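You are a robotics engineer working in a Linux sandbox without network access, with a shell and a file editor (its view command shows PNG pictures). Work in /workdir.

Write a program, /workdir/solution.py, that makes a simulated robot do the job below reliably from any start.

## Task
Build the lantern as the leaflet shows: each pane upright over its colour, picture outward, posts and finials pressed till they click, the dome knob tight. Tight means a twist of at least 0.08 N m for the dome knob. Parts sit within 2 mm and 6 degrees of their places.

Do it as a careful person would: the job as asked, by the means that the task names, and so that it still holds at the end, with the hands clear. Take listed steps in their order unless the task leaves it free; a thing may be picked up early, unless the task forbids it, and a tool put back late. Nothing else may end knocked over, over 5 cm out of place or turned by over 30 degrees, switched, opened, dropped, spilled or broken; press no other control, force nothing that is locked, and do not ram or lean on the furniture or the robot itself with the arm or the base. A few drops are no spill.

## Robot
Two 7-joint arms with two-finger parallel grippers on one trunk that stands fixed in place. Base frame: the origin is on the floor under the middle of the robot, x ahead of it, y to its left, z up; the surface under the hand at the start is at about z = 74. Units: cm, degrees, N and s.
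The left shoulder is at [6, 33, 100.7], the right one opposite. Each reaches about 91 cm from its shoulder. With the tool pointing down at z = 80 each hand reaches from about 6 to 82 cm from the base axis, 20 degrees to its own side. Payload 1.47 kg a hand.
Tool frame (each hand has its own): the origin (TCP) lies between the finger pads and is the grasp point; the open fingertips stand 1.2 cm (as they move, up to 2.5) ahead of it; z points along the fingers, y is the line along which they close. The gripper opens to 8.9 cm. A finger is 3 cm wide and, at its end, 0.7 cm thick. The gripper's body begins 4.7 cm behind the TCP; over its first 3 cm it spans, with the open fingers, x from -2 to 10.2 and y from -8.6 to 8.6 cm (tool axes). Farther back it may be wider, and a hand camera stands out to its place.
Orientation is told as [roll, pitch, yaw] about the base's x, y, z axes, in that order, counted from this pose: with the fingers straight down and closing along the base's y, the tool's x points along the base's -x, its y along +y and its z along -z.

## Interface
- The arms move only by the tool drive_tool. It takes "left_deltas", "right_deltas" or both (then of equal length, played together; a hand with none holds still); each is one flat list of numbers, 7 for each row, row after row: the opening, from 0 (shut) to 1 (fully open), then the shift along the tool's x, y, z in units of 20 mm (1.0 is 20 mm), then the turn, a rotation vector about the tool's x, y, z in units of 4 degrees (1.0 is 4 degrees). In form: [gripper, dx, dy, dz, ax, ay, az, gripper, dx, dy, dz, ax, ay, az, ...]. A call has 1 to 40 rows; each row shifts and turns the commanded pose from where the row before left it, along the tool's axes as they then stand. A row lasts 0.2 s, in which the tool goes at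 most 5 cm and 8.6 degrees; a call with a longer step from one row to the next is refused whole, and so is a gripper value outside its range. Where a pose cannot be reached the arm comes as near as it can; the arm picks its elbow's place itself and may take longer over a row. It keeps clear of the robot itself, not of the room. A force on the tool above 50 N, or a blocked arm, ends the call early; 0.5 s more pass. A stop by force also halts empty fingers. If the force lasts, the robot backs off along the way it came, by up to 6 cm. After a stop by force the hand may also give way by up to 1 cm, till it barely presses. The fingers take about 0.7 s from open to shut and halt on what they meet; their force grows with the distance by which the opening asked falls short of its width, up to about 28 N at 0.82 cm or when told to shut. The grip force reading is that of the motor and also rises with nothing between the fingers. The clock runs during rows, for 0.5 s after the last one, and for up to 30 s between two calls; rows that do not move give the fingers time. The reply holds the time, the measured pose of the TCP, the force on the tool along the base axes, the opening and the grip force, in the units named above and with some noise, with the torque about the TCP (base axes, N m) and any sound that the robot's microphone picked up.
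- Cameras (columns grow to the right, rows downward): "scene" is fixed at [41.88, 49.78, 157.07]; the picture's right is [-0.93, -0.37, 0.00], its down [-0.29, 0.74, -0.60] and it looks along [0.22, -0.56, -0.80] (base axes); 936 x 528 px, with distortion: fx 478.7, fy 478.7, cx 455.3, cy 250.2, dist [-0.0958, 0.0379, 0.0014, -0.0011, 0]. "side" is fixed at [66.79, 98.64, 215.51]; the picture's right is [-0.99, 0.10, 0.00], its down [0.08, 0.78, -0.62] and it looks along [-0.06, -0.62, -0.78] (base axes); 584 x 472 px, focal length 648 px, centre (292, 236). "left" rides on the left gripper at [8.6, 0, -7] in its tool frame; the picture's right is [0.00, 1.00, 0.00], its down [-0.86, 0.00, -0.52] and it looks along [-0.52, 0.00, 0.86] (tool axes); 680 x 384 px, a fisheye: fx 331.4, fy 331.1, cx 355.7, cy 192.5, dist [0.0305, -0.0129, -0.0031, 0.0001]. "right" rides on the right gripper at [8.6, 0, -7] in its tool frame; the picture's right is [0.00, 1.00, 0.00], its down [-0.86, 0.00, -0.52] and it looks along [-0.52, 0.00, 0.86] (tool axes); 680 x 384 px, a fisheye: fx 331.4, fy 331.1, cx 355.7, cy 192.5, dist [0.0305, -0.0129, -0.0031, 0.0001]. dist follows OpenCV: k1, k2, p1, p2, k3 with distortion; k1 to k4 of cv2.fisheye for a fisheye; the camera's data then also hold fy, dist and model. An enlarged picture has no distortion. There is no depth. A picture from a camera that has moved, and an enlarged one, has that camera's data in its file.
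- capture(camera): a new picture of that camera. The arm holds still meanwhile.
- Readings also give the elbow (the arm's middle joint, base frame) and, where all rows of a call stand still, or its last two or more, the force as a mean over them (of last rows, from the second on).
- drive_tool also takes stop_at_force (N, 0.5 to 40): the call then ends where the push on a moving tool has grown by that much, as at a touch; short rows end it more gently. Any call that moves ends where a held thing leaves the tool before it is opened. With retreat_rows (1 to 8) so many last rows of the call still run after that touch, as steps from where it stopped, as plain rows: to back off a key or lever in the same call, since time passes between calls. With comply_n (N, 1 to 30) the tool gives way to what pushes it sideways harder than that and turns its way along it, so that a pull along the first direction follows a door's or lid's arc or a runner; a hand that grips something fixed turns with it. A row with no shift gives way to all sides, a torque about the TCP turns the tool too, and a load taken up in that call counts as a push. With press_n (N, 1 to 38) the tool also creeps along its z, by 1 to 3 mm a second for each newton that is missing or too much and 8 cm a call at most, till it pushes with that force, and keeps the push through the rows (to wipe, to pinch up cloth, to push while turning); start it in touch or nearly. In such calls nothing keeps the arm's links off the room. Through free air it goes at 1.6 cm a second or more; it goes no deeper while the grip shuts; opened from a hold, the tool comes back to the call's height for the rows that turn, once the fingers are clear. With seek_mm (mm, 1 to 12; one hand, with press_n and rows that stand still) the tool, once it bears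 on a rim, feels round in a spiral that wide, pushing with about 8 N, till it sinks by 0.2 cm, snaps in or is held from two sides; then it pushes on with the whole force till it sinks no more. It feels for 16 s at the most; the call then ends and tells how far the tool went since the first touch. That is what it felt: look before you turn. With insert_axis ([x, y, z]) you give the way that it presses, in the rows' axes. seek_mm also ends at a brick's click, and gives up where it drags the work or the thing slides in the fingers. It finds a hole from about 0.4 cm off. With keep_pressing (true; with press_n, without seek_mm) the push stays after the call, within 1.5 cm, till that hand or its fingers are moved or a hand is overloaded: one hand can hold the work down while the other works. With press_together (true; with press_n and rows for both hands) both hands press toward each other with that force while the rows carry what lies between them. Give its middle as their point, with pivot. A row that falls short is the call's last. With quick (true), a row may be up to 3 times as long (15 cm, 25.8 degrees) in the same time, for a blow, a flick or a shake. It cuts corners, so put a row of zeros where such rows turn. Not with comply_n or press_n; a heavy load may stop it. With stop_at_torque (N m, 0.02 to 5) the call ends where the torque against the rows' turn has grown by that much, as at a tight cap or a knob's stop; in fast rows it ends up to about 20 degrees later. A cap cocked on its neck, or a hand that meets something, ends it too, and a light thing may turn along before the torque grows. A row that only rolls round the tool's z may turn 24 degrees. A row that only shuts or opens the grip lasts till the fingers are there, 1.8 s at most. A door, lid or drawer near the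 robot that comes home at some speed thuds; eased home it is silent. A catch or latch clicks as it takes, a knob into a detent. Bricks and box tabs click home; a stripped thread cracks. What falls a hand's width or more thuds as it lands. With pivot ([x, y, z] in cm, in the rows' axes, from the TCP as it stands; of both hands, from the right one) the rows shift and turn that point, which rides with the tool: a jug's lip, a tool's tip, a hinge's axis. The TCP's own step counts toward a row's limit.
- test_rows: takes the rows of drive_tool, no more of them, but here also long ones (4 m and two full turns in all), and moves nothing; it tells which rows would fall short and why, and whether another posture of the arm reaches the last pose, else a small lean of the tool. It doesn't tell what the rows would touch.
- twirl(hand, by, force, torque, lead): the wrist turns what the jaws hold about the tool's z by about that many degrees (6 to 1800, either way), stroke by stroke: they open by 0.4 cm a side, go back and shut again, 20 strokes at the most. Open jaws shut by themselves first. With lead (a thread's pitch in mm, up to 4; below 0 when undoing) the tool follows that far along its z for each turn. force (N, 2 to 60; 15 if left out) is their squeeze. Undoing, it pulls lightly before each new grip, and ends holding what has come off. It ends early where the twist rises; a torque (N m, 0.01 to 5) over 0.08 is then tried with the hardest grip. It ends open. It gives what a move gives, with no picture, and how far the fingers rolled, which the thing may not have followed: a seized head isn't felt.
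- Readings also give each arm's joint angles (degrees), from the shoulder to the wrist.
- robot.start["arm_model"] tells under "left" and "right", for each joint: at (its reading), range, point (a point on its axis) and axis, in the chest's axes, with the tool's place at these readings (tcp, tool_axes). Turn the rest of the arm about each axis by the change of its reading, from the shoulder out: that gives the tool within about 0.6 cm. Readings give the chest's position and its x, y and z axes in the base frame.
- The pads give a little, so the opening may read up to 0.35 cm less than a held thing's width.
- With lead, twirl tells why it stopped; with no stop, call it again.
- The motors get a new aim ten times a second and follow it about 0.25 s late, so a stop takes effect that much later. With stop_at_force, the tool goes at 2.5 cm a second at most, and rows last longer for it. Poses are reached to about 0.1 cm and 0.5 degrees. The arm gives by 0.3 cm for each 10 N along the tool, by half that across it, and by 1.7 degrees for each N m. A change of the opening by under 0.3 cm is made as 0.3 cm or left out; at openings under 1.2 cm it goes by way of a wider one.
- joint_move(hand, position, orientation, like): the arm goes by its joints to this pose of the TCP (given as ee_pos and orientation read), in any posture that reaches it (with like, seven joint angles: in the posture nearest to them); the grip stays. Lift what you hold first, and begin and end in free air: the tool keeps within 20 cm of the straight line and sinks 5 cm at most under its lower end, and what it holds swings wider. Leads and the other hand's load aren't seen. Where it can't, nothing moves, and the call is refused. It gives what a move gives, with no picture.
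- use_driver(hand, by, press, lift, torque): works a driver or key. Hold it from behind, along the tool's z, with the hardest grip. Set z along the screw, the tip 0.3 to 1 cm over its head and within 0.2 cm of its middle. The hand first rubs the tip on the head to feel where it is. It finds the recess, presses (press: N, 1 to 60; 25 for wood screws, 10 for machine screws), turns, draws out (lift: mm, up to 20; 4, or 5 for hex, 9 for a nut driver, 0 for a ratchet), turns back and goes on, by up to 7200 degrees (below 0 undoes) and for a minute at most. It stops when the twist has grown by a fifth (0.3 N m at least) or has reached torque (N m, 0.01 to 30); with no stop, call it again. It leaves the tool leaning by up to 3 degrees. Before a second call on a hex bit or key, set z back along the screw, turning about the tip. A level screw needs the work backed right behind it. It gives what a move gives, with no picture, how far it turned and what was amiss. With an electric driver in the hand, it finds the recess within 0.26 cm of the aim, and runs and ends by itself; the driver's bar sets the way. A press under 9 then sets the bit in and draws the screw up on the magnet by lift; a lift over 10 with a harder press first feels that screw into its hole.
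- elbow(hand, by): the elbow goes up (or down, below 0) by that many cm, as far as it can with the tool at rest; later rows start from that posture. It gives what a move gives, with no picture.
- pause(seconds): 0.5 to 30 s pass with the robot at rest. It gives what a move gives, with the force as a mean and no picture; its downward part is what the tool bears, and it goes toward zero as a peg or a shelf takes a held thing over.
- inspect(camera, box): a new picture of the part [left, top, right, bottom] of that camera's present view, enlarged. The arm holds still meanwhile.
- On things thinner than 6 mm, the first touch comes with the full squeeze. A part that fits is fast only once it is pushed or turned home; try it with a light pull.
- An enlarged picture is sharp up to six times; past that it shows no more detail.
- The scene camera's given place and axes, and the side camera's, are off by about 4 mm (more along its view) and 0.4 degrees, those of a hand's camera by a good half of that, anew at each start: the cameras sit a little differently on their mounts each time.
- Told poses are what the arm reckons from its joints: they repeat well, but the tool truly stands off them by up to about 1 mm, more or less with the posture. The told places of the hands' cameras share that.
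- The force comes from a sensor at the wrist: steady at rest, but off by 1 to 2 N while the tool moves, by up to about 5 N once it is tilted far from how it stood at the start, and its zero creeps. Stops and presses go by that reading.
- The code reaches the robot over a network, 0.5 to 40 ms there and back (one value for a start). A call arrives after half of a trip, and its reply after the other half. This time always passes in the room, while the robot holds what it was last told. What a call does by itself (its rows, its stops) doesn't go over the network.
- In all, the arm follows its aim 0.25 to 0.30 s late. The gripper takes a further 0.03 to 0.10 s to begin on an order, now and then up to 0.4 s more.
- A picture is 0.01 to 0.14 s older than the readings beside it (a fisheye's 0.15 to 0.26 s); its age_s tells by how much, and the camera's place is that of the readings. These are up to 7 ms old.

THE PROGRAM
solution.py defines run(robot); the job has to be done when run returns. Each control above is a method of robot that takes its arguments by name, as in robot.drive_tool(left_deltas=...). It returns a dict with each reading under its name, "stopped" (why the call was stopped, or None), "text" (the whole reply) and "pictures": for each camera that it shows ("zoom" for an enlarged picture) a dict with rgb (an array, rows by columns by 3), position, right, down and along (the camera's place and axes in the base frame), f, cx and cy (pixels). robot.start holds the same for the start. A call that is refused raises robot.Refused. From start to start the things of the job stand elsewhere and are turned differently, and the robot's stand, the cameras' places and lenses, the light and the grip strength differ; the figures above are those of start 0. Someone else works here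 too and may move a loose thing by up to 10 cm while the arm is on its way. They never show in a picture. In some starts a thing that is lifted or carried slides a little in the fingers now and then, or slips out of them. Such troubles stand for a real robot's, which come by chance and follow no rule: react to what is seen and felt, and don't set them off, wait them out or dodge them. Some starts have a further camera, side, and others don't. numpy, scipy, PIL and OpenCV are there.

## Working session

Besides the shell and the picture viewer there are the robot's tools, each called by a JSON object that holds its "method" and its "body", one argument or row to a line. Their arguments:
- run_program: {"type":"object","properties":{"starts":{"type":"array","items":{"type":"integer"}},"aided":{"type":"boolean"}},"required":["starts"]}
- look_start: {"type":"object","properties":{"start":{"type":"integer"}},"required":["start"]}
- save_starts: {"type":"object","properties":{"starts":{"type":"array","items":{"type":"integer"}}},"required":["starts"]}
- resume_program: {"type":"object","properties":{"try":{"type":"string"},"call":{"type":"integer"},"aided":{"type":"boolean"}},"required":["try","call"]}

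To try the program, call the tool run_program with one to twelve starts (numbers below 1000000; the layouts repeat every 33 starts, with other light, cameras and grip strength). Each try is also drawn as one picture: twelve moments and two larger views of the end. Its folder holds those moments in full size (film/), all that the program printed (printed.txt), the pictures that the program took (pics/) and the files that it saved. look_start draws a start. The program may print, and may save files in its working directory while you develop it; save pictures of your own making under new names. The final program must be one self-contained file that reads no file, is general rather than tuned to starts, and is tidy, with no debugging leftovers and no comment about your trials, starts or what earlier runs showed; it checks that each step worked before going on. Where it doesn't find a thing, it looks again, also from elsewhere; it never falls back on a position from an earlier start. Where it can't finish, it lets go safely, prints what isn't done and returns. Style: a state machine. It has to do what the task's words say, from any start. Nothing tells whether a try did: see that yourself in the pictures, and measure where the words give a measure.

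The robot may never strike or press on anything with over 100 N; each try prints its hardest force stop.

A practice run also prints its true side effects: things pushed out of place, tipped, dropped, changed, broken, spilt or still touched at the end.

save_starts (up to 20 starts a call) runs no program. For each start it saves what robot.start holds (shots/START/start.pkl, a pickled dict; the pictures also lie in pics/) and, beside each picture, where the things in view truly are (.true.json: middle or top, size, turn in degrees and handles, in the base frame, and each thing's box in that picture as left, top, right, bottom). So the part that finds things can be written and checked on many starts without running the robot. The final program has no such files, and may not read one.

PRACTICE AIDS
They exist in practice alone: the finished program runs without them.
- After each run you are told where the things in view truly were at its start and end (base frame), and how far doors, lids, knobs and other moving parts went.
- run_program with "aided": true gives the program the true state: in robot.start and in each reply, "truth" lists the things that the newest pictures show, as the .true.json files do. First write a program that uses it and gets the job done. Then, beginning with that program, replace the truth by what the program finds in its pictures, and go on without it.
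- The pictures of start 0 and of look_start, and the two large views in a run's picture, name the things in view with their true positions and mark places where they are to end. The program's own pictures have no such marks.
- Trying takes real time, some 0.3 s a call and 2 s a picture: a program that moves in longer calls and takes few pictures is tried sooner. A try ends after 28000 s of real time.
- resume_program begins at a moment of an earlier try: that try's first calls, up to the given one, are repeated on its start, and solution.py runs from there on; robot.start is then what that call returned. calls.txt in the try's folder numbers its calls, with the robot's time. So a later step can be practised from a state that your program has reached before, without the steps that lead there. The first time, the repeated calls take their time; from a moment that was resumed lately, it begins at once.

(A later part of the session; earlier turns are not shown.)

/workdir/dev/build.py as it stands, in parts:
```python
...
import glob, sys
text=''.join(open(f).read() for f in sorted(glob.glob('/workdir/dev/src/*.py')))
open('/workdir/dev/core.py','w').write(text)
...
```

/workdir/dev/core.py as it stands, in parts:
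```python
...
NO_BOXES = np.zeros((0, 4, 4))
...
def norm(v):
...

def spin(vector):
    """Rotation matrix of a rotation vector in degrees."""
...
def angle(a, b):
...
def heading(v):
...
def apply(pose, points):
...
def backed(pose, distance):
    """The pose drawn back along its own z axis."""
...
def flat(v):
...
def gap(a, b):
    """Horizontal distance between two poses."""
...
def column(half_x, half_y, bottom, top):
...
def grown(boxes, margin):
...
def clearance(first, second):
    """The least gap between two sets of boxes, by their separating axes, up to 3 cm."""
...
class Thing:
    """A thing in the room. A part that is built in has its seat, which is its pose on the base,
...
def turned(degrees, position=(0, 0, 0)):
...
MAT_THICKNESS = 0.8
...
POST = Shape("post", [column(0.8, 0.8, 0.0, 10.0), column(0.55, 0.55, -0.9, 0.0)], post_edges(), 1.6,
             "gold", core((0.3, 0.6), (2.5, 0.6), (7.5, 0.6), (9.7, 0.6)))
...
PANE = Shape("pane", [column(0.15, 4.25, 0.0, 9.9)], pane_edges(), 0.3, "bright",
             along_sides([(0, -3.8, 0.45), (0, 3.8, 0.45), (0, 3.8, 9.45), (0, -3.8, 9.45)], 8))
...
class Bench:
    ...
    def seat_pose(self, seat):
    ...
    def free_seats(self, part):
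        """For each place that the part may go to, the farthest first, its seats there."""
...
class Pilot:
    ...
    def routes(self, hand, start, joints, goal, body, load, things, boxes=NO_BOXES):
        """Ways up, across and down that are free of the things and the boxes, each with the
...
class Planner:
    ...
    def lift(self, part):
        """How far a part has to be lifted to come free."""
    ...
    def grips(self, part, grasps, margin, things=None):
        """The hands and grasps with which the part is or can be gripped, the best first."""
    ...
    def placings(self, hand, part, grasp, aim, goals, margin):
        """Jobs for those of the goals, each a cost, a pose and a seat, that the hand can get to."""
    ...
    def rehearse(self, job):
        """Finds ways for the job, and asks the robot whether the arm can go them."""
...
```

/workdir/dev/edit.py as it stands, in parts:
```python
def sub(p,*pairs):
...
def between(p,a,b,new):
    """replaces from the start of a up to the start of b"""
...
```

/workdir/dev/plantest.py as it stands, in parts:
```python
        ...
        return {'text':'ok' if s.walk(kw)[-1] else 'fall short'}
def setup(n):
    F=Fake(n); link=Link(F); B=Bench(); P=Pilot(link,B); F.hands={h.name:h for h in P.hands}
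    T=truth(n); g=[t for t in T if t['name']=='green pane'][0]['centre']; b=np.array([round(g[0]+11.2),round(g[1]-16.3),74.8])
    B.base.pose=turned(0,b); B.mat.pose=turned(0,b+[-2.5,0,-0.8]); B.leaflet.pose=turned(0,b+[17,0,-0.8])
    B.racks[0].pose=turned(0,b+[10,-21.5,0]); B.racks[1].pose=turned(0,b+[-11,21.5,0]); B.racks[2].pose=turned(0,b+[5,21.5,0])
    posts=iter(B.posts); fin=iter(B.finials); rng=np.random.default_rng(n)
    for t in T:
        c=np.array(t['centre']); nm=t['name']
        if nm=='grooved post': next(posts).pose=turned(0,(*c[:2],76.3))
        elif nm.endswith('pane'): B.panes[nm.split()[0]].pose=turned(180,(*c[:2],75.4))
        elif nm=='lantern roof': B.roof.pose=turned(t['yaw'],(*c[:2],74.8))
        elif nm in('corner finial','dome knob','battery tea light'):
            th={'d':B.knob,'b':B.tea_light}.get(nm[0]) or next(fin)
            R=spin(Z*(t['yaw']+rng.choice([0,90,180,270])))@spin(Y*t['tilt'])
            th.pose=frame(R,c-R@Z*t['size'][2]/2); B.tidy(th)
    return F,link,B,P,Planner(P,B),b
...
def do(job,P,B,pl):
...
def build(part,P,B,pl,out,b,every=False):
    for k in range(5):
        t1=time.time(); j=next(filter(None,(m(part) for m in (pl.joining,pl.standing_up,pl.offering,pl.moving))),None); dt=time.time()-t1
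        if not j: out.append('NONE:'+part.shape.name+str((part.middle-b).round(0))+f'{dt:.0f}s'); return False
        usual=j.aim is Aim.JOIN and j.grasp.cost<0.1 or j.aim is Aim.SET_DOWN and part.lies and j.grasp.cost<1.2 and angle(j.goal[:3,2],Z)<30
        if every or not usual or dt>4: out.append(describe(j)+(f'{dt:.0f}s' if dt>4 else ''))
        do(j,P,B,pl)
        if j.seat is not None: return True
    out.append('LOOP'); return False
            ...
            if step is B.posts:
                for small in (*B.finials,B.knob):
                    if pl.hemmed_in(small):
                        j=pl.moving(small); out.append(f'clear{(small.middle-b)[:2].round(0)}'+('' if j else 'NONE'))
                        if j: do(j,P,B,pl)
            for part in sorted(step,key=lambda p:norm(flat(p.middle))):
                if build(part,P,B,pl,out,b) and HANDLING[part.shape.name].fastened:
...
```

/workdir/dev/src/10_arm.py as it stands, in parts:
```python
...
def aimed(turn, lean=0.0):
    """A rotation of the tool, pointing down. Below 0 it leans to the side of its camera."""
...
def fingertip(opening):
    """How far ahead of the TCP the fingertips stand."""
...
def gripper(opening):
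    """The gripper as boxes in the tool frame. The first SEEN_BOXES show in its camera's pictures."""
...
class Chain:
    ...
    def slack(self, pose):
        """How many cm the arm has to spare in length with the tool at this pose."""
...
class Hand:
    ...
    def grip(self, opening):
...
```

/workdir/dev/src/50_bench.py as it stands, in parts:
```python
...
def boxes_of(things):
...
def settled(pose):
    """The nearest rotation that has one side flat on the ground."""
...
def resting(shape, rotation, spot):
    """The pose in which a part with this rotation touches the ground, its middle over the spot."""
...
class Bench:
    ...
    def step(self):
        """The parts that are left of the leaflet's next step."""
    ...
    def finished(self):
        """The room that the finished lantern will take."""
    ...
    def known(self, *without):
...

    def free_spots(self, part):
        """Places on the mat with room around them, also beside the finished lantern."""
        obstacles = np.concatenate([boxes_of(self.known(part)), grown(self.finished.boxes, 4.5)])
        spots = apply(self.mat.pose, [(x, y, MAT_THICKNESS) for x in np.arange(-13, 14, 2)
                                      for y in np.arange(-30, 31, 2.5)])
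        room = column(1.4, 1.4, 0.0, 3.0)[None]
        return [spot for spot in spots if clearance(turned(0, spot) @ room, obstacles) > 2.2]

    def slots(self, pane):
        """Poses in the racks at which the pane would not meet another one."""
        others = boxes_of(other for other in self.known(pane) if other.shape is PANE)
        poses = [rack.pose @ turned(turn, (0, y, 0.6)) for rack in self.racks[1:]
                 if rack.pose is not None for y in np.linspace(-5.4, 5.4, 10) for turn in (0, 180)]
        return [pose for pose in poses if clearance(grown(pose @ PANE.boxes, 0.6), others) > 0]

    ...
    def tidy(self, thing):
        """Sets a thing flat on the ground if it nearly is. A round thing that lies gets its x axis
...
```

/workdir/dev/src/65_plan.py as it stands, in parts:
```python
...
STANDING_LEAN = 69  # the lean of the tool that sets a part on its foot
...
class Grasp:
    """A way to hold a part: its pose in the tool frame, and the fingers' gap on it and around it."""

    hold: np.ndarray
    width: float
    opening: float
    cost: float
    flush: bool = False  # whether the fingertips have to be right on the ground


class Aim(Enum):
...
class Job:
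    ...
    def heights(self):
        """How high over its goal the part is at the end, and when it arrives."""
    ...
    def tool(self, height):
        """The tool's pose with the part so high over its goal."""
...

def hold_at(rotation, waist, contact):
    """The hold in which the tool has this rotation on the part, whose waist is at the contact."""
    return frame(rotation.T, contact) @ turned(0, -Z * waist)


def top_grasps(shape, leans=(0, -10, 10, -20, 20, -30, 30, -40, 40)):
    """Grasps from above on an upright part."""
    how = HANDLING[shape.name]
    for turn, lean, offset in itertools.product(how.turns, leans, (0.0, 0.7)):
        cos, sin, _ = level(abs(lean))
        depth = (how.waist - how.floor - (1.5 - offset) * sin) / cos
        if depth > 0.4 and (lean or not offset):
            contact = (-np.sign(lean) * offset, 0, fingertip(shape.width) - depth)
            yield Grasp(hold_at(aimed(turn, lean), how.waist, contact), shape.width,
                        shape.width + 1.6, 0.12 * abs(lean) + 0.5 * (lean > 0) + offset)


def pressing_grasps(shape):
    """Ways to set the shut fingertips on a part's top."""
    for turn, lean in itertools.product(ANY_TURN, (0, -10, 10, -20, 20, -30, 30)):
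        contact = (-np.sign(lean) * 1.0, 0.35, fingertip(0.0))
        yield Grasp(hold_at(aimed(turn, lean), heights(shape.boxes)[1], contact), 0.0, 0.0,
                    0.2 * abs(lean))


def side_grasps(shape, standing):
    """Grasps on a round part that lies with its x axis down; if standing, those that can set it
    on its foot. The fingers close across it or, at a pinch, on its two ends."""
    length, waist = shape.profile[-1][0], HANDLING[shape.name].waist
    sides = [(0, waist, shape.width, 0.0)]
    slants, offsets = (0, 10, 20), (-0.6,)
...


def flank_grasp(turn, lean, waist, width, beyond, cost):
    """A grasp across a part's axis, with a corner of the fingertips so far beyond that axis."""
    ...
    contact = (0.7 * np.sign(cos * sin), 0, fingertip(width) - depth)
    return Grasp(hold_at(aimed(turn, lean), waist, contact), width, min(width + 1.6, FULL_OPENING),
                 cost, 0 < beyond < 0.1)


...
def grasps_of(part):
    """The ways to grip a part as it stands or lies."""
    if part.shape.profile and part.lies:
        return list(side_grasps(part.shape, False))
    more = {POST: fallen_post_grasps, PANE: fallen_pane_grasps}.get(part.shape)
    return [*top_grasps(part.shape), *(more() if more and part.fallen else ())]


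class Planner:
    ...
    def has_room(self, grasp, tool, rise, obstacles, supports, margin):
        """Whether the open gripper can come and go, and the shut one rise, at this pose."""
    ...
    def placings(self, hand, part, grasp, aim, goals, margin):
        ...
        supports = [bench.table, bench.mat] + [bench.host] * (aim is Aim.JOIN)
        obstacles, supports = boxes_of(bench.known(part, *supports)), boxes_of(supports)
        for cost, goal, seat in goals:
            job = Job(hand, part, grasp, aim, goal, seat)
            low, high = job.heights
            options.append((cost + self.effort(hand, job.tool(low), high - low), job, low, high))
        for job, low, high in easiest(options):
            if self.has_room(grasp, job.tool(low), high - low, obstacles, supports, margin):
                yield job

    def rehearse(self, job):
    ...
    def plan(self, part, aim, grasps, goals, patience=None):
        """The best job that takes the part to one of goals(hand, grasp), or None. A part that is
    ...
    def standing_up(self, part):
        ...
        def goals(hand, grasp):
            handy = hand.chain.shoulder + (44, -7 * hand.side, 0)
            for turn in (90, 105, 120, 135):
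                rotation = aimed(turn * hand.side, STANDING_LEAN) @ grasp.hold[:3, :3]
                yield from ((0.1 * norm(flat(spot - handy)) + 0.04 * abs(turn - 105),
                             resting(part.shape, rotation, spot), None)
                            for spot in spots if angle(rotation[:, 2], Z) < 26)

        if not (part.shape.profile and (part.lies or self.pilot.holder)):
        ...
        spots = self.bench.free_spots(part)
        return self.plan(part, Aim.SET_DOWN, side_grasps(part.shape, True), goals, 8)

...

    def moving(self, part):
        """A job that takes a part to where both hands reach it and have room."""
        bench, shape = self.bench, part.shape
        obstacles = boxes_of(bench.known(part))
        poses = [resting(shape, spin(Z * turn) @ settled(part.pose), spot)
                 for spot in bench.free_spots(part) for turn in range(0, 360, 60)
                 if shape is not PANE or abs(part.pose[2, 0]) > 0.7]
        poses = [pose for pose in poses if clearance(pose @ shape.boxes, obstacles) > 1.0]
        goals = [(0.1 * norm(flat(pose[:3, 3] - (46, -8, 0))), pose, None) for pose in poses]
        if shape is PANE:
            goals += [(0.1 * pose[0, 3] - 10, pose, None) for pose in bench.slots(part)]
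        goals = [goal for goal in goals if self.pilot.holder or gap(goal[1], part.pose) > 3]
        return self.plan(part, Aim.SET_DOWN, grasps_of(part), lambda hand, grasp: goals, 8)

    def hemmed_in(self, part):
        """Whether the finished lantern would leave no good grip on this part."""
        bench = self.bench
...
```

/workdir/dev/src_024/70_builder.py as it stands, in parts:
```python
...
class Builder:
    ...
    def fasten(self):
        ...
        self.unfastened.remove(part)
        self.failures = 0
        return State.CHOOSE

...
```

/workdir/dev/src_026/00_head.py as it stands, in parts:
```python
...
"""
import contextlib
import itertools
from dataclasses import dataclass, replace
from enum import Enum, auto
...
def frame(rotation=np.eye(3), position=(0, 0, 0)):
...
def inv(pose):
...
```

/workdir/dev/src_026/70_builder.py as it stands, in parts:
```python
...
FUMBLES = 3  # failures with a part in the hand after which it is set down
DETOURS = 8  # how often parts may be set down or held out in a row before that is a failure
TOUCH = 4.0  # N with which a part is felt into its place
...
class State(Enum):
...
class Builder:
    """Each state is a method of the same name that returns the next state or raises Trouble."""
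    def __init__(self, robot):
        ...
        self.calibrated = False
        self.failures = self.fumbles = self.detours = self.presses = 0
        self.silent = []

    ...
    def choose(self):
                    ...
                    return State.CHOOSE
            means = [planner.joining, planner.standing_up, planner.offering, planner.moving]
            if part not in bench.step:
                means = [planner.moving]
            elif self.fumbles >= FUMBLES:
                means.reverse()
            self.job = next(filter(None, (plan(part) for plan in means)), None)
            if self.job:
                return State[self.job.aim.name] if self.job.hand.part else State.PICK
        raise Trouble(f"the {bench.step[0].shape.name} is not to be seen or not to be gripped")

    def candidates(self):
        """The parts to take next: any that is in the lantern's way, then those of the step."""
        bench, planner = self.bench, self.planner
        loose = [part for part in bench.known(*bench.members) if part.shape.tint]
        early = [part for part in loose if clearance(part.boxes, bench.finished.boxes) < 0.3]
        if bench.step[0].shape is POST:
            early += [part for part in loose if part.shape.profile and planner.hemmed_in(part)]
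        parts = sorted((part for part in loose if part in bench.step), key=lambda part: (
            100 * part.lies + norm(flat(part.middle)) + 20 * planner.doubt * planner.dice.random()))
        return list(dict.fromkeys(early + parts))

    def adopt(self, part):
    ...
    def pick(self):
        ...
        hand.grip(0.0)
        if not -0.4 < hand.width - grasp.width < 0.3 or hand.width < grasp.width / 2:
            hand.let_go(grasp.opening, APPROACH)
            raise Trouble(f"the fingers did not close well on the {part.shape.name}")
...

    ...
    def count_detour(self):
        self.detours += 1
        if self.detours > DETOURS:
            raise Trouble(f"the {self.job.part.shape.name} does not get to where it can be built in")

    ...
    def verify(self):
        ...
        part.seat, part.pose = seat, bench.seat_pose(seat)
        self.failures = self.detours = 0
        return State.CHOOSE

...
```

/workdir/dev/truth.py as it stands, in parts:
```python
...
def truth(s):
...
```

```bash
cd /workdir/dev; cat > /tmp/e.py <<'E'
import sys; sys.path.insert(0,'/workdir/dev')
from edit import *
sub('65_plan.py','''        obstacles, supports = boxes_of(bench.known(part, *supports)), boxes_of(supports)
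        for cost, goal, seat in goals:
''','''        obstacles, supports = boxes_of(bench.known(part, *supports)), boxes_of(supports)
        loose = boxes_of(bench.known(part, *bench.members))
        for cost, goal, seat in goals:
''','''            if self.has_room(grasp, job.tool(low), high - low, obstacles, supports, margin):
                yield job
''','''            if (self.has_room(grasp, job.tool(low), high - low, obstacles, supports, margin)
                    and (aim is not Aim.JOIN or clearance(job.goal @ part.shape.boxes, loose) > 0)):
                yield job
''','''            handy = hand.chain.shoulder + (44, -7 * hand.side, 0)
            for turn in (90, 105, 120, 135):
                rotation = aimed(turn * hand.side, STANDING_LEAN) @ grasp.hold[:3, :3]
                yield from ((0.1 * norm(flat(spot - handy)) + 0.04 * abs(turn - 105),
                             resting(part.shape, rotation, spot), None)
                            for spot in spots if angle(rotation[:, 2], Z) < 26)
''','''            for turn in (90, 105, 120, 135, 150):
                rotation = aimed(turn * hand.side, STANDING_LEAN) @ grasp.hold[:3, :3]
                yield from ((cost + 0.02 * abs(turn - 110), resting(part.shape, rotation, spot), None)
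                            for cost, spot in spots if angle(rotation[:, 2], Z) < 26)
''')
between('65_plan.py','    def moving(','    def hemmed_in(','''    def moving(self, part):
        """A job that takes a part to where both hands reach it and have room. It is laid down flat
        or else as it was picked up."""
        bench, shape = self.bench, part.shape
        obstacles, spots = boxes_of(bench.known(part)), bench.free_spots(part)
        goals = [(0.1 * pose[0, 3] - 10, pose, None) for pose in bench.slots(part) if shape is PANE]
        for rotation, extra in ((settled(part.pose), 0.0), (part.pose[:3, :3], 0.4)):
            for (cost, spot), turn in itertools.product(spots, range(0, 360, 60)):
                pose = resting(shape, spin(Z * turn) @ rotation, spot + Z * extra)
                if ((shape is not PANE or abs(rotation[2, 0]) > 0.7)
                        and clearance(pose @ shape.boxes, obstacles) > 1.0):
                    goals.append((cost + 8 * extra, pose, None))
        goals = [goal for goal in goals if self.pilot.holder or gap(goal[1], part.pose) > 3]
        return self.plan(part, Aim.SET_DOWN, grasps_of(part), lambda hand, grasp: goals, 8)

''')
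between('50_bench.py','    def free_spots(','    def slots(','''    def free_spots(self, part):
        """Places on the mat with room around them, also beside the finished lantern. Each has a
        cost, which is low near the lantern's front and high near the mat's edge."""
        obstacles = np.concatenate([boxes_of(self.known(part)), grown(self.finished.boxes, 3.4)])
        room, spots = column(1.4, 1.4, 0.0, 3.0)[None], []
        for x, y in itertools.product(np.arange(-13, 14, 2), np.arange(-30, 31, 2.5)):
            spot = apply(self.mat.pose, (x, y, MAT_THICKNESS))
            if clearance(turned(0, spot) @ room, obstacles) > 1.9:
                spots.append((0.1 * norm(flat(spot - self.base.middle + 12 * X))
                              + 0.4 * max(abs(x) - 11, abs(y) - 26, 0), spot))
        return spots

''')
sub('70_builder.py','''            means = [planner.joining, planner.standing_up, planner.offering, planner.moving]
            if part not in bench.step:
                means = [planner.moving]
            elif self.fumbles >= FUMBLES:
                means.reverse()
            self.job = next(filter(None, (plan(part) for plan in means)), None)
''','''            self.job = planner.next_job(part, self.fumbles >= FUMBLES)
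''','''        """The parts to take next: any that is in the lantern's way, then those of the step."""
''','''        """The parts to take next: any that is in the lantern's way, then those of the step. Before
        the lantern has its posts, there is room to set the small parts out ready."""
''','''        if bench.step[0].shape is POST:
            early += [part for part in loose if part.shape.profile and planner.hemmed_in(part)]
        parts = sorted((part for part in loose if part in bench.step), key=lambda part: (
            100 * part.lies + norm(flat(part.middle)) + 20 * planner.doubt * planner.dice.random()))
        return list(dict.fromkeys(early + parts))
''','''        if bench.step == bench.posts:
            early += [part for part in loose if part.shape.profile
                      and (part.lies or planner.hemmed_in(part))]
        return sorted({*early, *loose} & {*early, *bench.step}, key=lambda part: (
            part not in early, part.lies, norm(flat(part.middle))
            + 20 * planner.doubt * planner.dice.random()))
''')
sub('65_plan.py','''    def hemmed_in(self, part):''','''    def next_job(self, part, fumbled):
        """The job that takes the part farthest toward its seat or, if that has gone wrong, the one
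        that best leads to a new grip. A part whose turn has not come is only set out ready."""
        means = [self.joining, self.standing_up, self.offering, self.moving]
        if part not in self.bench.step:
            means = [self.standing_up] + [self.moving] * bool(self.pilot.holder or self.hemmed_in(part))
        elif fumbled:
            means.reverse()
        return next(filter(None, (plan(part) for plan in means)), None)

    def hemmed_in(self, part):''')
sub('/workdir/dev/plantest.py','''B.leaflet.pose=turned(0,b+[17,0,-0.8])''','''B.leaflet.pose=turned(0,b+[LEAF(n,b),0,-0.8])''','''def setup(n):''','''def LEAF(n,b):
    for t in truth(n):
        if 'leaflet' in t['name']: return t['centre'][0]-9.6-b[0]
    return 18.5
def setup(n):''','''j=next(filter(None,(m(part) for m in (pl.joining,pl.standing_up,pl.offering,pl.moving))),None)''','''j=pl.next_job(part,False)''','''                for small in (*B.finials,B.knob):
                    if pl.hemmed_in(small):
                        j=pl.moving(small); out.append(f'clear{(small.middle-b)[:2].round(0)}'+('' if j else 'NONE'))
                        if j: do(j,P,B,pl)
''','''                me=type('X',(),dict(bench=B,planner=pl))
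                for k in range(12):
                    for small in Builder.candidates(me):
                        if small.shape is POST: j=None; break
                        t1=time.time(); j=pl.next_job(small,False); dt=time.time()-t1
                        out.append(f'{(small.middle-b)[:2].round(0).astype(int)}'+(f'>{"su" if j.goal[2,2]>.8 and small.lies else "mv"}{j.hand.name[0]}{(j.goal[:2,3]-b[:2]).round(0).astype(int)}' if j else 'NONE')+(f'{dt:.0f}s' if dt>3 else ''))
                        if j: break
                    if not j: break
                    do(j,P,B,pl)
                out.append('||')
''')
E
python3 /tmp/e.py; python3 build.py; cat truth.py; (timeout 560 python3 plantest.py 0 2 4 6 7 8 > /tmp/p1.txt 2>&1 &  timeout 560 python3 plantest.py 3 5 11 16 20 23 > /tmp/p2.txt 2>&1; wait); cat /tmp/p1.txt /tmp/p2.txt
```

```text
import json, glob
def truth(s):
    out={}
    for f in sorted(glob.glob(f'/workdir/shots/{s}/pics/*.true.json')):
        for t in json.load(open(f))['things']:
            out[(t['name'],tuple(t['centre']))]=t
    return sorted(out.values(),key=lambda t:(t['name'],t['centre'][1]))
0 [59.  1.] 108s tests 49 swings 0 carries 20 h 10.1 J:tea :L[10°/180>10°/180 c1.2] [-15  -1]>sul[-16 -10] [-14 -17]>sur[-14   5] [-9 -8]>sur[-16   0] [-17 -30]>sur[-16 -15] [ -9 -14]>sur[-16 -28] || J:post:L[40°/90>40°/180 c4.8] J:post:R[30°/180>30°/180 c3.6]5s J:post:R[20°/-0>20°/-0 c2.9] J:post:R[20°/-0>20°/-0 c2.9] J:roof:R[20°/111>20°/-150 c2.4]66s J:fini:L[10°/180>10°/180 c1.2]12s J:dome:R[10°/60>10°/-90 c1.2]14s
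2 [54. -4.] 7s tests 46 swings 0 carries 20 h 9.7 [-16   1]>sur[-14   5] [-15 -16]NONE [-10 -14]>sul[-14 -10] [-15 -16]>sul[-14 -22] [-17 -33]>sur[-14 -28] [10  3]>sur[-16   0] || J:fini:R[10°/0>10°/180 c1.2] J:fini:R[10°/-0>10°/30 c1.2]
4 [54. -4.] 25s tests 51 swings 0 carries 20 h 9.4 [-21 -11]NONE [-13  -2]>sul[-14  -7] [-21 -11]NONE [-13 -15]>sul[-14  -2] [-21 -11]NONE [ 17 -35]>sur[-16 -23] [-21 -11]NONE || J:pane:R[10°/-90>10°/90 c1.2] J:pane:R[30°/-90>30°/-0 c4.3]9s S:fini:L[0°/-14>0°/46 c1.1]5s S:fini:L[10°/46>69°/-30 c3.1] J:fini:R[10°/0>10°/180 c1.2] J:fini:R[10°/-0>10°/180 c1.2]
6 [64.  1.] 8s tests 49 swings 0 carries 21 h 9.1 [-16  -2]>sur[-14   0] [-17 -23]>sur[-14  -5] [-10 -16]>sur[-14 -10] [9 0]>sur[-14 -18] [10 -5]>mvr[-14   6] [-14   5]>sur[-16   5] || J:post:R[20°/-90>20°/180 c2.4] press10 J:post:R[10°/-90>10°/180 c1.2] press10 J:pane:L[20°/90>20°/-90 c2.9] J:pane:L[10°/90>10°/180 c1.2] J:roof:R[10°/150>10°/-120 c1.2] J:fini:L[10°/-180>10°/180 c1.2] press10 J:fini:L[10°/-180>10°/150 c1.2] press10 J:dome:R[10°/-180>10°/180 c1.2]
7 [64.  6.] 21s tests 51 swings 0 carries 22 h 9.6 [-22 -28]NONE [-15  -7]>sul[-14  -5] [-22 -28]NONE [-13 -18]>sul[-14 -20] [-22 -28]NONE [-14 -33]>sur[-14   5] [-22 -28]NONE [ 3 -8]>sur[-16   0] [-22 -28]NONE || J:post:R[20°/-90>20°/180 c2.4] J:post:R[20°/-90>20°/180 c2.4] press10 J:post:R[10°/-90>10°/180 c1.2] J:pane:L[10°/-90>10°/90 c1.2] J:roof:R[10°/150>10°/-120 c1.2] S:fini:L[4°/-86>30°/34 c3.1] S:fini:L[0°/-146>0°/-86 c0.6]9s J:fini:L[10°/90>10°/180 c1.2] press10
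8 [49. -4.] 27s tests 42 swings 0 carries 18 h 8.6 J:tea :L[10°/-120>10°/-30 c1.2] [-17  -2]>sul[-14  -7] [-17 -11]>sul[-14 -20] [-21 -18]NONE [ -7 -15]>sul[-14  -2] [-21 -18]NONE [  4 -12]>mvr[-13   4] [-21 -18]NONE [-14   5]>sur[-16   5] [-21 -18]NONE || J:pane:R[10°/-90>10°/-0 c1.2]5s NONE:finial[-21. -18.   0.]9s J:fini:R[10°/120>10°/180 c1.2]5s J:fini:R[20°/0>20°/180 c2.4] NONE:dome knob[-14.  -2.   1.]0s
3 [54.  1.] 33s tests 53 swings 0 carries 21 h 10.1 [-20 -16]NONE [-18   6]>sur[-14   5] [-20 -16]NONE [-13  -8]>sur[-12 -15] [-20 -16]NONE [-11  -4]>sur[-16   0] [-20 -16]NONE [ -4 -14]>sul[-16 -20] [-20 -16]NONE || J:pane:R[10°/-90>10°/90 c1.2] J:pane:L[10°/90>10°/90 c1.2] J:pane:L[30°/90>30°/180 c3.6]7s S:fini:L[8°/27>10°/87 c7.5] J:fini:R[0°/180>0°/30 c0.0]11s J:dome:R[10°/30>10°/-180 c1.2]
5 [59.  6.] 7s tests 52 swings 1 carries 21 h 9.7 [-11  -2]>sul[-14  -7] [-10 -13]>sul[-14 -22] [-10   4]>sul[-14  -2] [  1 -12]>sul[-16 -15] [12 -5]>mvl[-13   3] [-14   2]>sul[-14   3] || J:post:R[10°/-90>10°/180 c1.2]
11 [59. -4.] 6s tests 37 swings 1 carries 17 h 9.2 [-17 -12]>sul[-14  -5] [-11 -15]>sur[-14 -10] [-19 -33]>sur[-14   5] [-13 -33]>sur[-14 -25] [17  4]NONE || J:pane:L[10°/-90>10°/90 c1.2] J:pane:L[10°/90>10°/180 c1.2] NONE:finial[17.  4.  0.]1s NONE:dome knob[-14. -10.   1.]0s
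16 [54.  6.] 7s tests 39 swings 0 carries 17 h 9.2 [-12 -10]>sul[-14 -17] [-11   0]>sul[-14 -12] [-17 -30]>sul[-14  -7] [ -7 -15]>sul[  2 -17] [16 -6]NONE || NONE:finial[16. -6.  0.]2s NONE:dome knob[  2. -17.   1.]0s
20 [54.  6.] 67s tests 65 swings 0 carries 23 h 8.0 [-22 -17]>sul[-12 -15] [-15 -25]>sul[-14 -10] [-19 -38]NONE [ -1 -10]>sul[-14 -20] [-19 -38]NONE [ -1 -14]>sur[-14   5] [-19 -38]NONE || S:pane:L[0°/90>0°/-90 c0.0]20s S:fini:L[26°/-72>0°/-132 c2.9]4s S:fini:L[0°/-132>0°/-132 c1.1]8s S:fini:L[0°/-132>0°/168 c0.6]9s S:fini:L[0°/168>0°/-132 c0.6]8s S:fini:L[0°/-132>0°/168 c0.6]9s LOOP NONE:dome knob[-14.   5.   1.]0s
23 [64. -9.] 9s tests 49 swings 0 carries 21 h 9.7 [-18  -8]>sur[-14   0] [-21 -24]NONE [ 9 -8]>sur[-14  -5] [-21 -24]NONE [13  2]>sur[-16 -10] [-21 -24]NONE || press10 S:pane:L[0°/90>0°/-90 c0.0] J:pane:R[10°/-90>10°/-90 c1.2] J:pane:L[30°/90>30°/180 c3.6] J:fini:R[10°/-180>10°/180 c1.2] press10 S:fini:R[26°/29>0°/149 c2.9]
```

```bash
cd /workdir/dev; cat > /tmp/e.py <<'E'
import sys; sys.path.insert(0,'/workdir/dev')
from edit import *
between('65_plan.py','def side_grasps(','def flank_grasp(','''def side_grasps(shape, turns, tilts, offsets):
    """Grasps on a round part that lies with its x axis down. The fingers close across it or, by
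    the turn, more or less along it. A tilt is a roll about the tool's x and a slant about its y."""
    rim = np.array([(0, side * radius, z) for z, radius in shape.profile for side in (-1, 1)]
                   + [Z * heights(shape.boxes)[1]])
    for turn, (roll, slant), offset, play in itertools.product(turns, tilts, offsets, (1.4, 0.7)):
        square = aimed(180, 90) @ spin(Z * turn)
        width = np.ptp(rim @ square[:, 1])
        ends = [rim[along > along.max() - 0.03].mean(0) for along in np.outer((1, -1), rim @ square[:, 1])]
        rotation = square @ spin(X * roll) @ spin(Y * -slant)
        down, skew = rotation[0], abs((ends[0] - ends[1]) @ square[:, 0])
        corner = 1.5 * abs(down[0]) - offset * down[0] + (width + play + 1.4) / 2 * abs(down[1])
        deepest = (shape.width / 2 - 0.12 - corner) / down[2]
        for depth in {deepest, min(deepest, 0.35), min(deepest, 0.2)}:
            if depth > 0.19 and abs(offset) + skew / 2 < 1.35:
                hold = hold_at(rotation, np.mean(ends, 0), (offset, 0, fingertip(width) - depth))
                cost = (0.05 * (abs(roll) + abs(slant)) + 0.5 * abs(offset) + 1.2 / depth - 0.7 * play
                        + 1.5 * (turn % 180 > 0) + 2 * skew)
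                yield Grasp(hold, width, width + play, cost, least=shape.width)


def standing_grasps(shape):
    """The grasps on a lying round part that can set it on its foot."""
    tilts = [(0, 0), (0, 10), (0, 20), (-10, 0), (10, 0)]
    return [grasp for grasp in side_grasps(shape, [0], tilts, [-0.6]) if grasp.cost < 5.0]


''')
sub('65_plan.py','''def hold_at(rotation, waist, contact):
    """The hold in which the tool has this rotation on the part, whose waist is at the contact."""
    return frame(rotation.T, contact) @ turned(0, -Z * waist)
''','''def hold_at(rotation, point, contact):
    """The hold in which the tool has this rotation on the part, whose point is at the contact."""
    return frame(rotation.T, contact) @ turned(0, -point)
''','hold_at(aimed(turn, lean), how.waist, contact)','hold_at(aimed(turn, lean), Z * how.waist, contact)',
'hold_at(aimed(turn, lean), heights(shape.boxes)[1], contact)','hold_at(aimed(turn, lean), Z * heights(shape.boxes)[1], contact)',
'hold_at(aimed(turn, lean), waist, contact)','hold_at(aimed(turn, lean), Z * waist, contact)',
'''    flush: bool = False  # whether the fingertips have to be right on the ground
''','''    flush: bool = False  # whether the fingertips have to be right on the ground
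    least: float = np.inf  # the gap that is left if the part turns as the fingers close
''','''        return list(side_grasps(part.shape, False))
''','''        tilts = [(-10, 0), (10, 0), *((0, slant) for slant in range(-60, 61, 15))]
        return list(side_grasps(part.shape, range(0, 360, 15), tilts, (0.0, -1.0, 1.0)))
''','side_grasps(part.shape, True), goals, 8)','standing_grasps(part.shape), goals, 8)',
'''                if ((shape is not PANE or abs(rotation[2, 0]) > 0.7)
                        and clearance(pose @ shape.boxes, obstacles) > 1.0):
                    goals.append((cost + 8 * extra, pose, None))
''','''                if ((shape is not PANE or abs(rotation[2, 0]) > 0.7)
                        and clearance(pose @ shape.boxes, obstacles) > 1.0):
                    laid = Thing(shape, pose)
                    bench.tidy(laid)
                    goals.append((cost + 8 * extra + 6 * self.hemmed_in(part, laid), pose, None))
''')
between('65_plan.py','    def hemmed_in(',None,'''    def hemmed_in(self, part, laid):
        """Whether the finished lantern would leave no good grip on a round part that is so laid."""
        if not part.shape.profile:
            return False
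        bench, shape = self.bench, part.shape
        gone = [bench.roof, *bench.posts, *bench.panes.values()]
        obstacles = boxes_of([bench.finished, *bench.known(part, *gone)])
        supports = boxes_of([bench.table, bench.mat])
        for grasp in standing_grasps(shape) if laid.lies else top_grasps(shape, (0, -10)):
            tool = laid.pose @ inv(grasp.hold)
            if (max(hand.chain.slack(tool) for hand in self.pilot.hands) > 4
                    and self.has_room(grasp, tool, 1.5, obstacles, supports, 1.0)):
                return False
        return True
''')
sub('65_plan.py','''            means = [self.standing_up] + [self.moving] * bool(self.pilot.holder or self.hemmed_in(part))
''','''            means = [self.standing_up, self.moving]
''','def standing_grasps(','@functools.cache\ndef standing_grasps(')
sub('00_head.py','import itertools\n','import functools\nimport itertools\n','import contextlib\n','import collections\nimport contextlib\n')
sub('50_bench.py','''spots.append((0.1 * norm(flat(spot - self.base.middle + 12 * X))
                              + 0.4 * max(abs(x) - 11, abs(y) - 26, 0), spot))''','''spots.append((0.06 * norm(flat(spot - self.base.middle + 12 * X))
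                              + 0.3 * max(abs(x) - 8, abs(y) - 24, 0), spot))''')
sub('70_builder.py','''        the lantern has its posts, there is room to set the small parts out ready."""''','''        the posts, small parts that the lantern would hem in are taken to a better place."""''',
'''            early += [part for part in loose if part.shape.profile
                      and (part.lies or planner.hemmed_in(part))]
''','''            early += [part for part in loose if self.detours[part] < 2 and planner.hemmed_in(part, part)]
''','''        self.failures = self.fumbles = self.detours = self.presses = 0
''','''        self.failures = self.fumbles = self.presses = 0
        self.detours = collections.Counter()
''','''        self.detours += 1
        if self.detours > DETOURS:
''','''        self.detours[self.job.part] += 1
        if self.detours[self.job.part] > DETOURS:
''','''        self.failures = self.detours = 0
''','''        self.failures = 0
''','''                return State[self.job.aim.name] if self.job.hand.part else State.PICK
''','''                return State[self.job.aim.name] if self.job.hand.part else State.PICK
            self.detours[part] += part not in bench.step
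''','DETOURS = 8  # how often parts may be set down or held out in a row before that is a failure','DETOURS = 8  # how often a part may be set down or held out before that counts as a failure',
'''        if not -0.4 < hand.width - grasp.width < 0.3 or hand.width < grasp.width / 2:
''','''        least = min(grasp.least, grasp.width)
        if not max(least - 0.4, least / 2) < hand.width < grasp.width + 0.3:
''')
sub('/workdir/dev/plantest.py',"return t['centre'][0]-9.6-b[0]","return t['centre'][0]-8.9-b[0]","dict(bench=B,planner=pl)","dict(bench=B,planner=pl,detours=collections.Counter())","""                        if j: break
""","""                        me.detours[small]+=1
                        if j: break
""","return 18.5","return 21")
E
python3 /tmp/e.py; python3 build.py; python3 - <<'E'
import sys; sys.path.insert(0,'/workdir/dev')
from truth import truth
for n in range(33):
    T=truth(n); g=[t for t in T if t['name']=='green pane'][0]['centre']
    print(n,[(round(t['centre'][0]-g[0]-11.2,1),round(t['centre'][1]-g[1]+16.3,1),t['yaw']) for t in T if 'leaf' in t['name']],end='; ')
E
(timeout 560 python3 plantest.py 0 2 4 6 7 8 > /tmp/p1.txt 2>&1 &  timeout 560 python3 plantest.py 3 5 11 16 20 23 > /tmp/p2.txt 2>&1; wait); cat /tmp/p1.txt /tmp/p2.txt
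```

```text
0 []; 1 []; 2 []; 3 []; 4 []; 5 []; 6 []; 7 []; 8 []; 9 []; 10 []; 11 []; 12 []; 13 []; 14 []; 15 []; 16 []; 17 []; 18 []; 19 []; 20 []; 21 []; 22 []; 23 []; 24 []; 25 []; 26 []; 27 []; 28 []; 29 []; 30 []; 31 []; 32 []; 0 [59.  1.] 7s tests 45 swings 1 carries 20 h 10.0 J:tea :L[10°/180>10°/180 c1.2] [-15  -1]>sul[-16 -10] [-9 -8]>sul[-14  -5] || J:post:R[10°/-90>10°/180 c1.2]
2 [54. -4.] 8s tests 49 swings 0 carries 21 h 10.0 [-15 -16]>mvl[-14  -6] [10  3]>sur[-14 -20] || S:fini:R[10°/85>69°/75 c3.1]
4 [54. -4.] 11s tests 60 swings 0 carries 20 h 10.0 [-21 -11]>mvl[-3 16] || S:fini:R[10°/-147>69°/75 c3.1]
6 [64.  1.] 9s tests 47 swings 0 carries 21 h 9.9 [9 0]>sur[-14   2] [10 -5]>mvr[ -1 -15] || J:post:R[20°/-90>20°/180 c2.4] press10 J:post:R[10°/-90>10°/180 c1.2] press10 J:pane:L[20°/90>20°/-90 c2.9] J:pane:L[10°/90>10°/180 c1.2] J:roof:R[10°/150>10°/-120 c1.2] J:fini:R[20°/150>20°/-150 c2.4] press10 J:fini:R[10°/-180>10°/180 c1.2] press10 J:dome:R[10°/150>10°/180 c1.2]
7 [64.  6.] 42s tests 63 swings 0 carries 21 h 10.0 [-22 -28]>mvl[-14   1] [ 3 -8]>sur[-16   5] || J:post:R[20°/-90>20°/180 c2.4] J:post:R[20°/-90>20°/180 c2.4] press10 J:post:R[10°/-90>10°/180 c1.2] J:pane:L[10°/-90>10°/90 c1.2] J:roof:R[10°/150>10°/-120 c1.2] J:fini:R[20°/180>20°/-150 c2.4]29s J:fini:R[10°/-180>10°/180 c1.2] press10 S:fini:R[10°/-86>69°/75 c3.1] J:fini:R[10°/-180>10°/180 c1.2] J:dome:R[10°/150>10°/180 c1.2]
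8 [49. -4.] 11s tests 52 swings 0 carries 22 h 9.1 J:tea :L[10°/-120>10°/-30 c1.2] [-17  -2]>sul[-14  -7] [-21 -18]>mvl[-14   1] [  4 -12]>mvr[ -1 -17] || S:fini:L[10°/-82>69°/-45 c3.1] S:fini:R[0°/-125>69°/75 c1.4]
3 [54.  1.] 21s tests 50 swings 0 carries 21 h 9.4 [-20 -16]>mvl[-11 -16] [-13  -8]>sul[-14 -20] [-11  -4]>sul[-14  -7] || J:pane:R[10°/-90>10°/90 c1.2] J:pane:L[10°/90>10°/90 c1.2] J:pane:L[30°/90>30°/180 c3.6]7s
5 [59.  6.] 9s tests 47 swings 0 carries 21 h 10.4 [-11  -2]>sul[-14 -20] [-10   4]>sul[-14  -7] [12 -5]>mvl[-13   1] || J:post:R[10°/-90>10°/180 c1.2] S:fini:L[0°/-91>69°/-90 c1.4] S:fini:L[10°/-128>69°/-75 c2.8]
11 [59. -4.] 8s tests 46 swings 0 carries 21 h 9.8 [17  4]>mvl[-13  -1] || J:pane:L[10°/-90>10°/90 c1.2] J:pane:L[10°/90>10°/180 c1.2] S:fini:R[0°/106>69°/75 c1.4]
16 [54.  6.] 10s tests 47 swings 0 carries 21 h 9.2 [-11   0]>sul[-12 -22] [16 -6]>mvl[-13   0] ||
20 [54.  6.] 14s tests 62 swings 0 carries 21 h 9.3 [-19 -38]>mvl[-13   1] [ -1 -10]>sul[ -8 -15] || J:fini:R[10°/120>10°/180 c1.2]5s
23 [64. -9.] 9s tests 49 swings 0 carries 21 h 9.8 [-21 -24]>mvr[-14  -1] [ 9 -8]>sur[-4 22] [13  2]>sur[-14 -13] || press10 S:pane:L[0°/90>0°/-90 c0.0] J:pane:R[10°/-90>10°/-90 c1.2] J:pane:L[30°/90>30°/180 c3.6] J:fini:R[10°/150>10°/180 c1.2] press10 S:fini:R[0°/89>69°/75 c1.4] J:fini:L[10°/-150>10°/180 c1.2]
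```

```bash
cd /workdir/dev; sed -i 's/    return 21/    return 23 if n in (11,16,5,15,23,3,25,26,30) else 17/' plantest.py; (timeout 570 python3 plantest.py 0 1 9 10 12 13 14 15 17 18 19 > /tmp/p1.txt 2>&1 &  timeout 570 python3 plantest.py 21 22 24 25 26 27 28 29 30 31 32 > /tmp/p2.txt 2>&1; wait); cat /tmp/p1.txt /tmp/p2.txt | sed 's/J:[a-z ]*:[LR]\[10°[^]]*\]//g; s/press10//g' | tr -s ' '
```

```text
0 [59. 1.] 7s tests 45 swings 1 carries 20 h 10.0 [-15 -1]>sul[-16 -10] [-9 -8]>sul[-14 -5] || 
1 [64. 6.] 10s tests 53 swings 0 carries 20 h 10.2 [-11 -8]>sul[-10 -17] || J:post:R[20°/-90>20°/180 c2.4] J:post:R[20°/-90>20°/180 c2.4] 
9 [59. 1.] 7s tests 45 swings 0 carries 20 h 10.0 || S:dome:R[10°/56>69°/75 c1.3]
10 [49. 1.] 7s tests 49 swings 0 carries 20 h 10.1 [ -8 -10]>sul[-14 -10] [ -2 -12]>sul[-16 -22] [ 4 -12]>sur[-14 5] || S:fini:R[0°/-124>69°/75 c1.4] 
12 [59. 1.] 6s tests 45 swings 0 carries 20 h 10.4 [-19 -1]>sur[-14 5] [-14 -9]>sur[-14 -3] [ 6 -12]>sur[-10 -18] || 
13 [64. -4.] 8s tests 52 swings 0 carries 22 h 9.9 [-10 3]>sur[-14 0] [-14 -35]>mvr[-13 -4] || S:pane:L[0°/90>0°/-90 c0.0] J:pane:R[20°/-90>20°/-90 c2.4] J:pane:L[20°/90>20°/180 c2.4] 
14 [54. 11.] 8s tests 51 swings 0 carries 21 h 9.4 [-21 3]>mvr[-13 1] [-17 6]>sur[-16 5] || 
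15 [64. -4.] 8s tests 50 swings 0 carries 22 h 9.8 [-9 -6]>sul[-14 0] [11 -2]>mvl[-12 -15] || S:pane:L[0°/90>0°/-90 c0.0] J:pane:R[20°/-90>20°/-90 c2.4] J:pane:L[20°/90>20°/180 c2.4] 
17 [64. -9.] 6s tests 47 swings 0 carries 21 h 9.4 [-15 -6]>sur[-14 -3] || S:pane:L[0°/90>0°/-90 c0.0] J:pane:L[30°/90>30°/180 c3.6] S:fini:R[0°/-33>69°/60 c1.4] 
18 [49. -4.] 7s tests 47 swings 0 carries 20 h 10.0 J:tea :L[9°/180>10°/-30 c1.2] [-14 7]>sul[-12 -22] ||
19 [64. 1.] 6s tests 45 swings 1 carries 20 h 9.8 [-9 -2]>sul[-14 -5] || J:post:R[20°/-90>20°/180 c2.4] J:pane:L[20°/90>20°/-90 c2.9] 
21 [59. -9.] 9s tests 47 swings 0 carries 21 h 9.3 [-21 4]>mvr[-10 -15] [ -3 -15]>sur[-16 -23] [ 1 -15]>sur[-16 -30] || J:pane:L[20°/90>20°/180 c2.4] S:fini:R[0°/-88>69°/75 c1.4]
22 [49. 1.] 17s tests 55 swings 0 carries 22 h 9.4 [-20 -6]>mvl[-13 2] [-13 -4]>sul[-14 -22] [ -7 -12]>sur[-16 -30] [-15 -36]>mvr[ -2 -14] || J:pane:L[20°/90>20°/180 c2.4]5s S:fini:R[0°/92>69°/75 c1.4]
24 [59. -4.] 5s tests 43 swings 1 carries 20 h 10.0 [-10 -9]>sul[-14 -5] || 
25 [59. -4.] 30s tests 97 swings 0 carries 44 h 5.3 [-19 -3]>mvr[-13 -1] [-10 -13]>sur[ 2 -30] [11 10]>sul[-14 5] || NONE:pane[ 5. 16. 6.]2s S:pane:L[0°/90>0°/-90 c0.0] S:pane:L[0°/-90>0°/-90 c0.0] S:pane:L[0°/-90>0°/-90 c0.0] S:pane:L[0°/-90>0°/-90 c0.0] S:pane:L[0°/-90>0°/-90 c0.0] LOOP NONE:pane[ 5. 27. 6.]0s S:roof:R[0°/-85>0°/-25 c0.0] S:roof:R[0°/-25>0°/-25 c0.0] S:roof:R[0°/-25>0°/-25 c0.0] S:roof:R[0°/-25>0°/-25 c0.0] S:roof:R[0°/-25>0°/-25 c0.0] LOOP S:fini:R[0°/-90>0°/30 c0.0] S:fini:R[0°/-90>0°/-90 c0.0] S:fini:R[0°/-90>0°/-90 c0.0] S:fini:R[0°/-90>0°/-90 c0.0] LOOP S:fini:R[0°/-60>0°/180 c0.0] S:fini:R[0°/-180>0°/120 c0.0] S:fini:R[0°/60>0°/180 c0.0] S:fini:R[0°/180>0°/60 c0.0] S:fini:R[0°/60>0°/180 c0.0] LOOP S:fini:R[0°/-180>0°/-60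 c0.0] S:fini:R[0°/-180>0°/-180 c0.0] S:fini:R[0°/180>0°/180 c0.0] S:fini:R[0°/180>0°/180 c0.0] LOOP S:fini:R[0°/-90>0°/90 c0.0] S:fini:R[0°/-180>0°/120 c0.0] S:fini:R[0°/-90>0°/90 c0.0] S:fini:R[0°/180>0°/-60 c0.0] LOOP S:dome:R[0°/-120>0°/60 c0.0] S:dome:R[0°/-60>0°/-60 c0.0] S:dome:R[0°/180>0°/120 c0.0] S:dome:R[0°/-60>0°/-60 c0.0] S:dome:R[0°/180>0°/-60 c0.0] LOOP
26 [64. 1.] 7s tests 45 swings 0 carries 20 h 9.8 J:tea :R[20°/180>20°/180 c2.4] [-12 -3]>sur[-14 -25] || J:post:R[20°/-90>20°/180 c2.4] J:pane:L[20°/90>20°/-90 c2.9] J:fini:R[20°/-120>20°/-150 c2.4] 
27 [49. -4.] 14s tests 76 swings 0 carries 23 h 8.7 [-17 -7]>sul[-10 -17] [-12 -36]>mvr[-13 -1] [13 4]>mvr[-13 6] [-14 0]>mvr[-13 -6] || S:fini:L[0°/119>69°/-30 c1.4] S:fini:L[0°/-92>69°/-30 c1.4] 
28 [59. -4.] 6s tests 47 swings 0 carries 20 h 9.6 [-13 6]>sur[-14 5] [-10 -2]>sul[-10 -17] || 
29 [64. -4.] 6s tests 45 swings 0 carries 20 h 10.2 [-10 -7]>sur[-16 -5] || S:pane:L[0°/90>0°/-90 c0.0] J:pane:R[20°/-90>20°/-90 c2.4] J:pane:L[20°/90>20°/180 c2.4] S:fini:R[10°/-79>69°/75 c3.1]
30 [59. 6.] 8s tests 46 swings 1 carries 20 h 9.8 [-9 -8]>sul[-14 -5] || 
31 [59. -9.] 10s tests 48 swings 0 carries 21 h 9.7 [10 -9]>mvr[-13 0]3s || J:pane:L[20°/90>20°/180 c2.4] S:fini:R[0°/-102>69°/75 c1.4]
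32 [59. -4.] 11s tests 48 swings 0 carries 22 h 9.7 [-20 -11]>mvl[-14 4] [11 -6]>mvr[ -9 -14] || S:fini:R[10°/36>69°/75 c3.1] S:fini:R[10°/-106>69°/75 c2.8]
```

```bash
cd /workdir/dev; cat > /tmp/a.py <<'E'
import sys; sys.path.insert(0,'/workdir/dev')
import plantest
from plantest import *
ob=plantest.build
def bb(part,P,B,pl,out,b,every=False):
    if part is B.panes['blue']:
        print([(t.shape.name,(t.middle-b).round(0)) for t in B.known() if t.seat is None])
        for h in P.hands: print(h.name,h.pose[:3,3],h.joints,h.parked)
        gs=list(pl.grips(part,grasps_of(part),0.25)); print(len(gs))
        for h,g in gs:
            t=part.pose@inv(g.hold); seats=B.free_seats(part)[0]
            js=list(pl.placings(h,part,g,Aim.JOIN,[(0,B.seat_pose(s),s) for s in seats],0.25))
            print(h.name,round(angle(t[:3,2],-Z)),round(heading(t[:3,0])),len(js),[pl.rehearse(j) for j in js], pl.lift(part), len(list(P.routes(h,h.pose,h.joints,backed(t,6),gripper(g.opening),NO_BOXES,B.known()))))
        sys.exit()
    return ob(part,P,B,pl,out,b,every)
src=open('plantest.py').read().split("if __name__=='__main__':")[1]
sys.argv=['','25']; build=bb
exec('if 1:'+src)
E
python3 /tmp/a.py
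```

```text
[('roof', array([ -9., -23.,   1.])), ('leaflet', array([34.,  0., 13.])), ('post rack', array([ 10., -22.,   1.])), ('pane rack', array([-11.,  22.,   0.])), ('pane rack', array([ 5., 22.,  0.])), ('pane', array([ 5., 16.,  6.])), ('pane', array([-11.,  27.,   6.])), ('pane', array([ 5., 27.,  6.])), ('dome knob', array([  2., -30.,   1.])), ('finial', array([-18., -30.,   1.])), ('finial', array([-18.,  -9.,   1.])), ('finial', array([-14.,   0.,   1.])), ('finial', array([-14.,   5.,   1.]))]
right [59.     0.7   91.549] [ 17.742  35.091  20.519  78.83  -12.517  68.289  39.481] False
left [ 38.89   26.939 113.344] [  80.143   36.564 -123.833  108.19  -124.818  -99.591 -101.604] True
28
left 0 90 0 [] 2.5 0
left 0 -90 0 [] 2.5 0
left 10 90 0 [] 2.5 0
left 10 -90 1 [False] 2.5 0
left 10 -90 0 [] 2.5 0
left 10 90 1 [False] 2.5 0
left 10 90 0 [] 2.5 0
left 10 -90 1 [False] 2.5 0
left 20 90 0 [] 2.5 0
left 10 -90 0 [] 2.5 0
left 10 90 1 [False] 2.5 0
left 20 -90 0 [] 2.5 0
left 20 90 0 [] 2.5 0
right 20 90 0 [] 2.5 3
left 20 90 1 [False] 2.5 0
left 20 -90 0 [] 2.5 0
right 30 90 0 [] 2.5 3
left 20 90 1 [False] 2.5 0
right 20 90 0 [] 2.5 3
left 30 -90 0 [] 2.5 0
right 30 90 0 [] 2.5 3
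left 30 -90 0 [] 2.5 0
right 40 90 0 [] 2.5 3
left 40 -90 0 [] 2.5 0
left 30 90 1 [False] 2.5 0
right 40 90 0 [] 2.5 3
left 30 90 1 [False] 2.5 0
left 40 -90 0 [] 2.5 0
```

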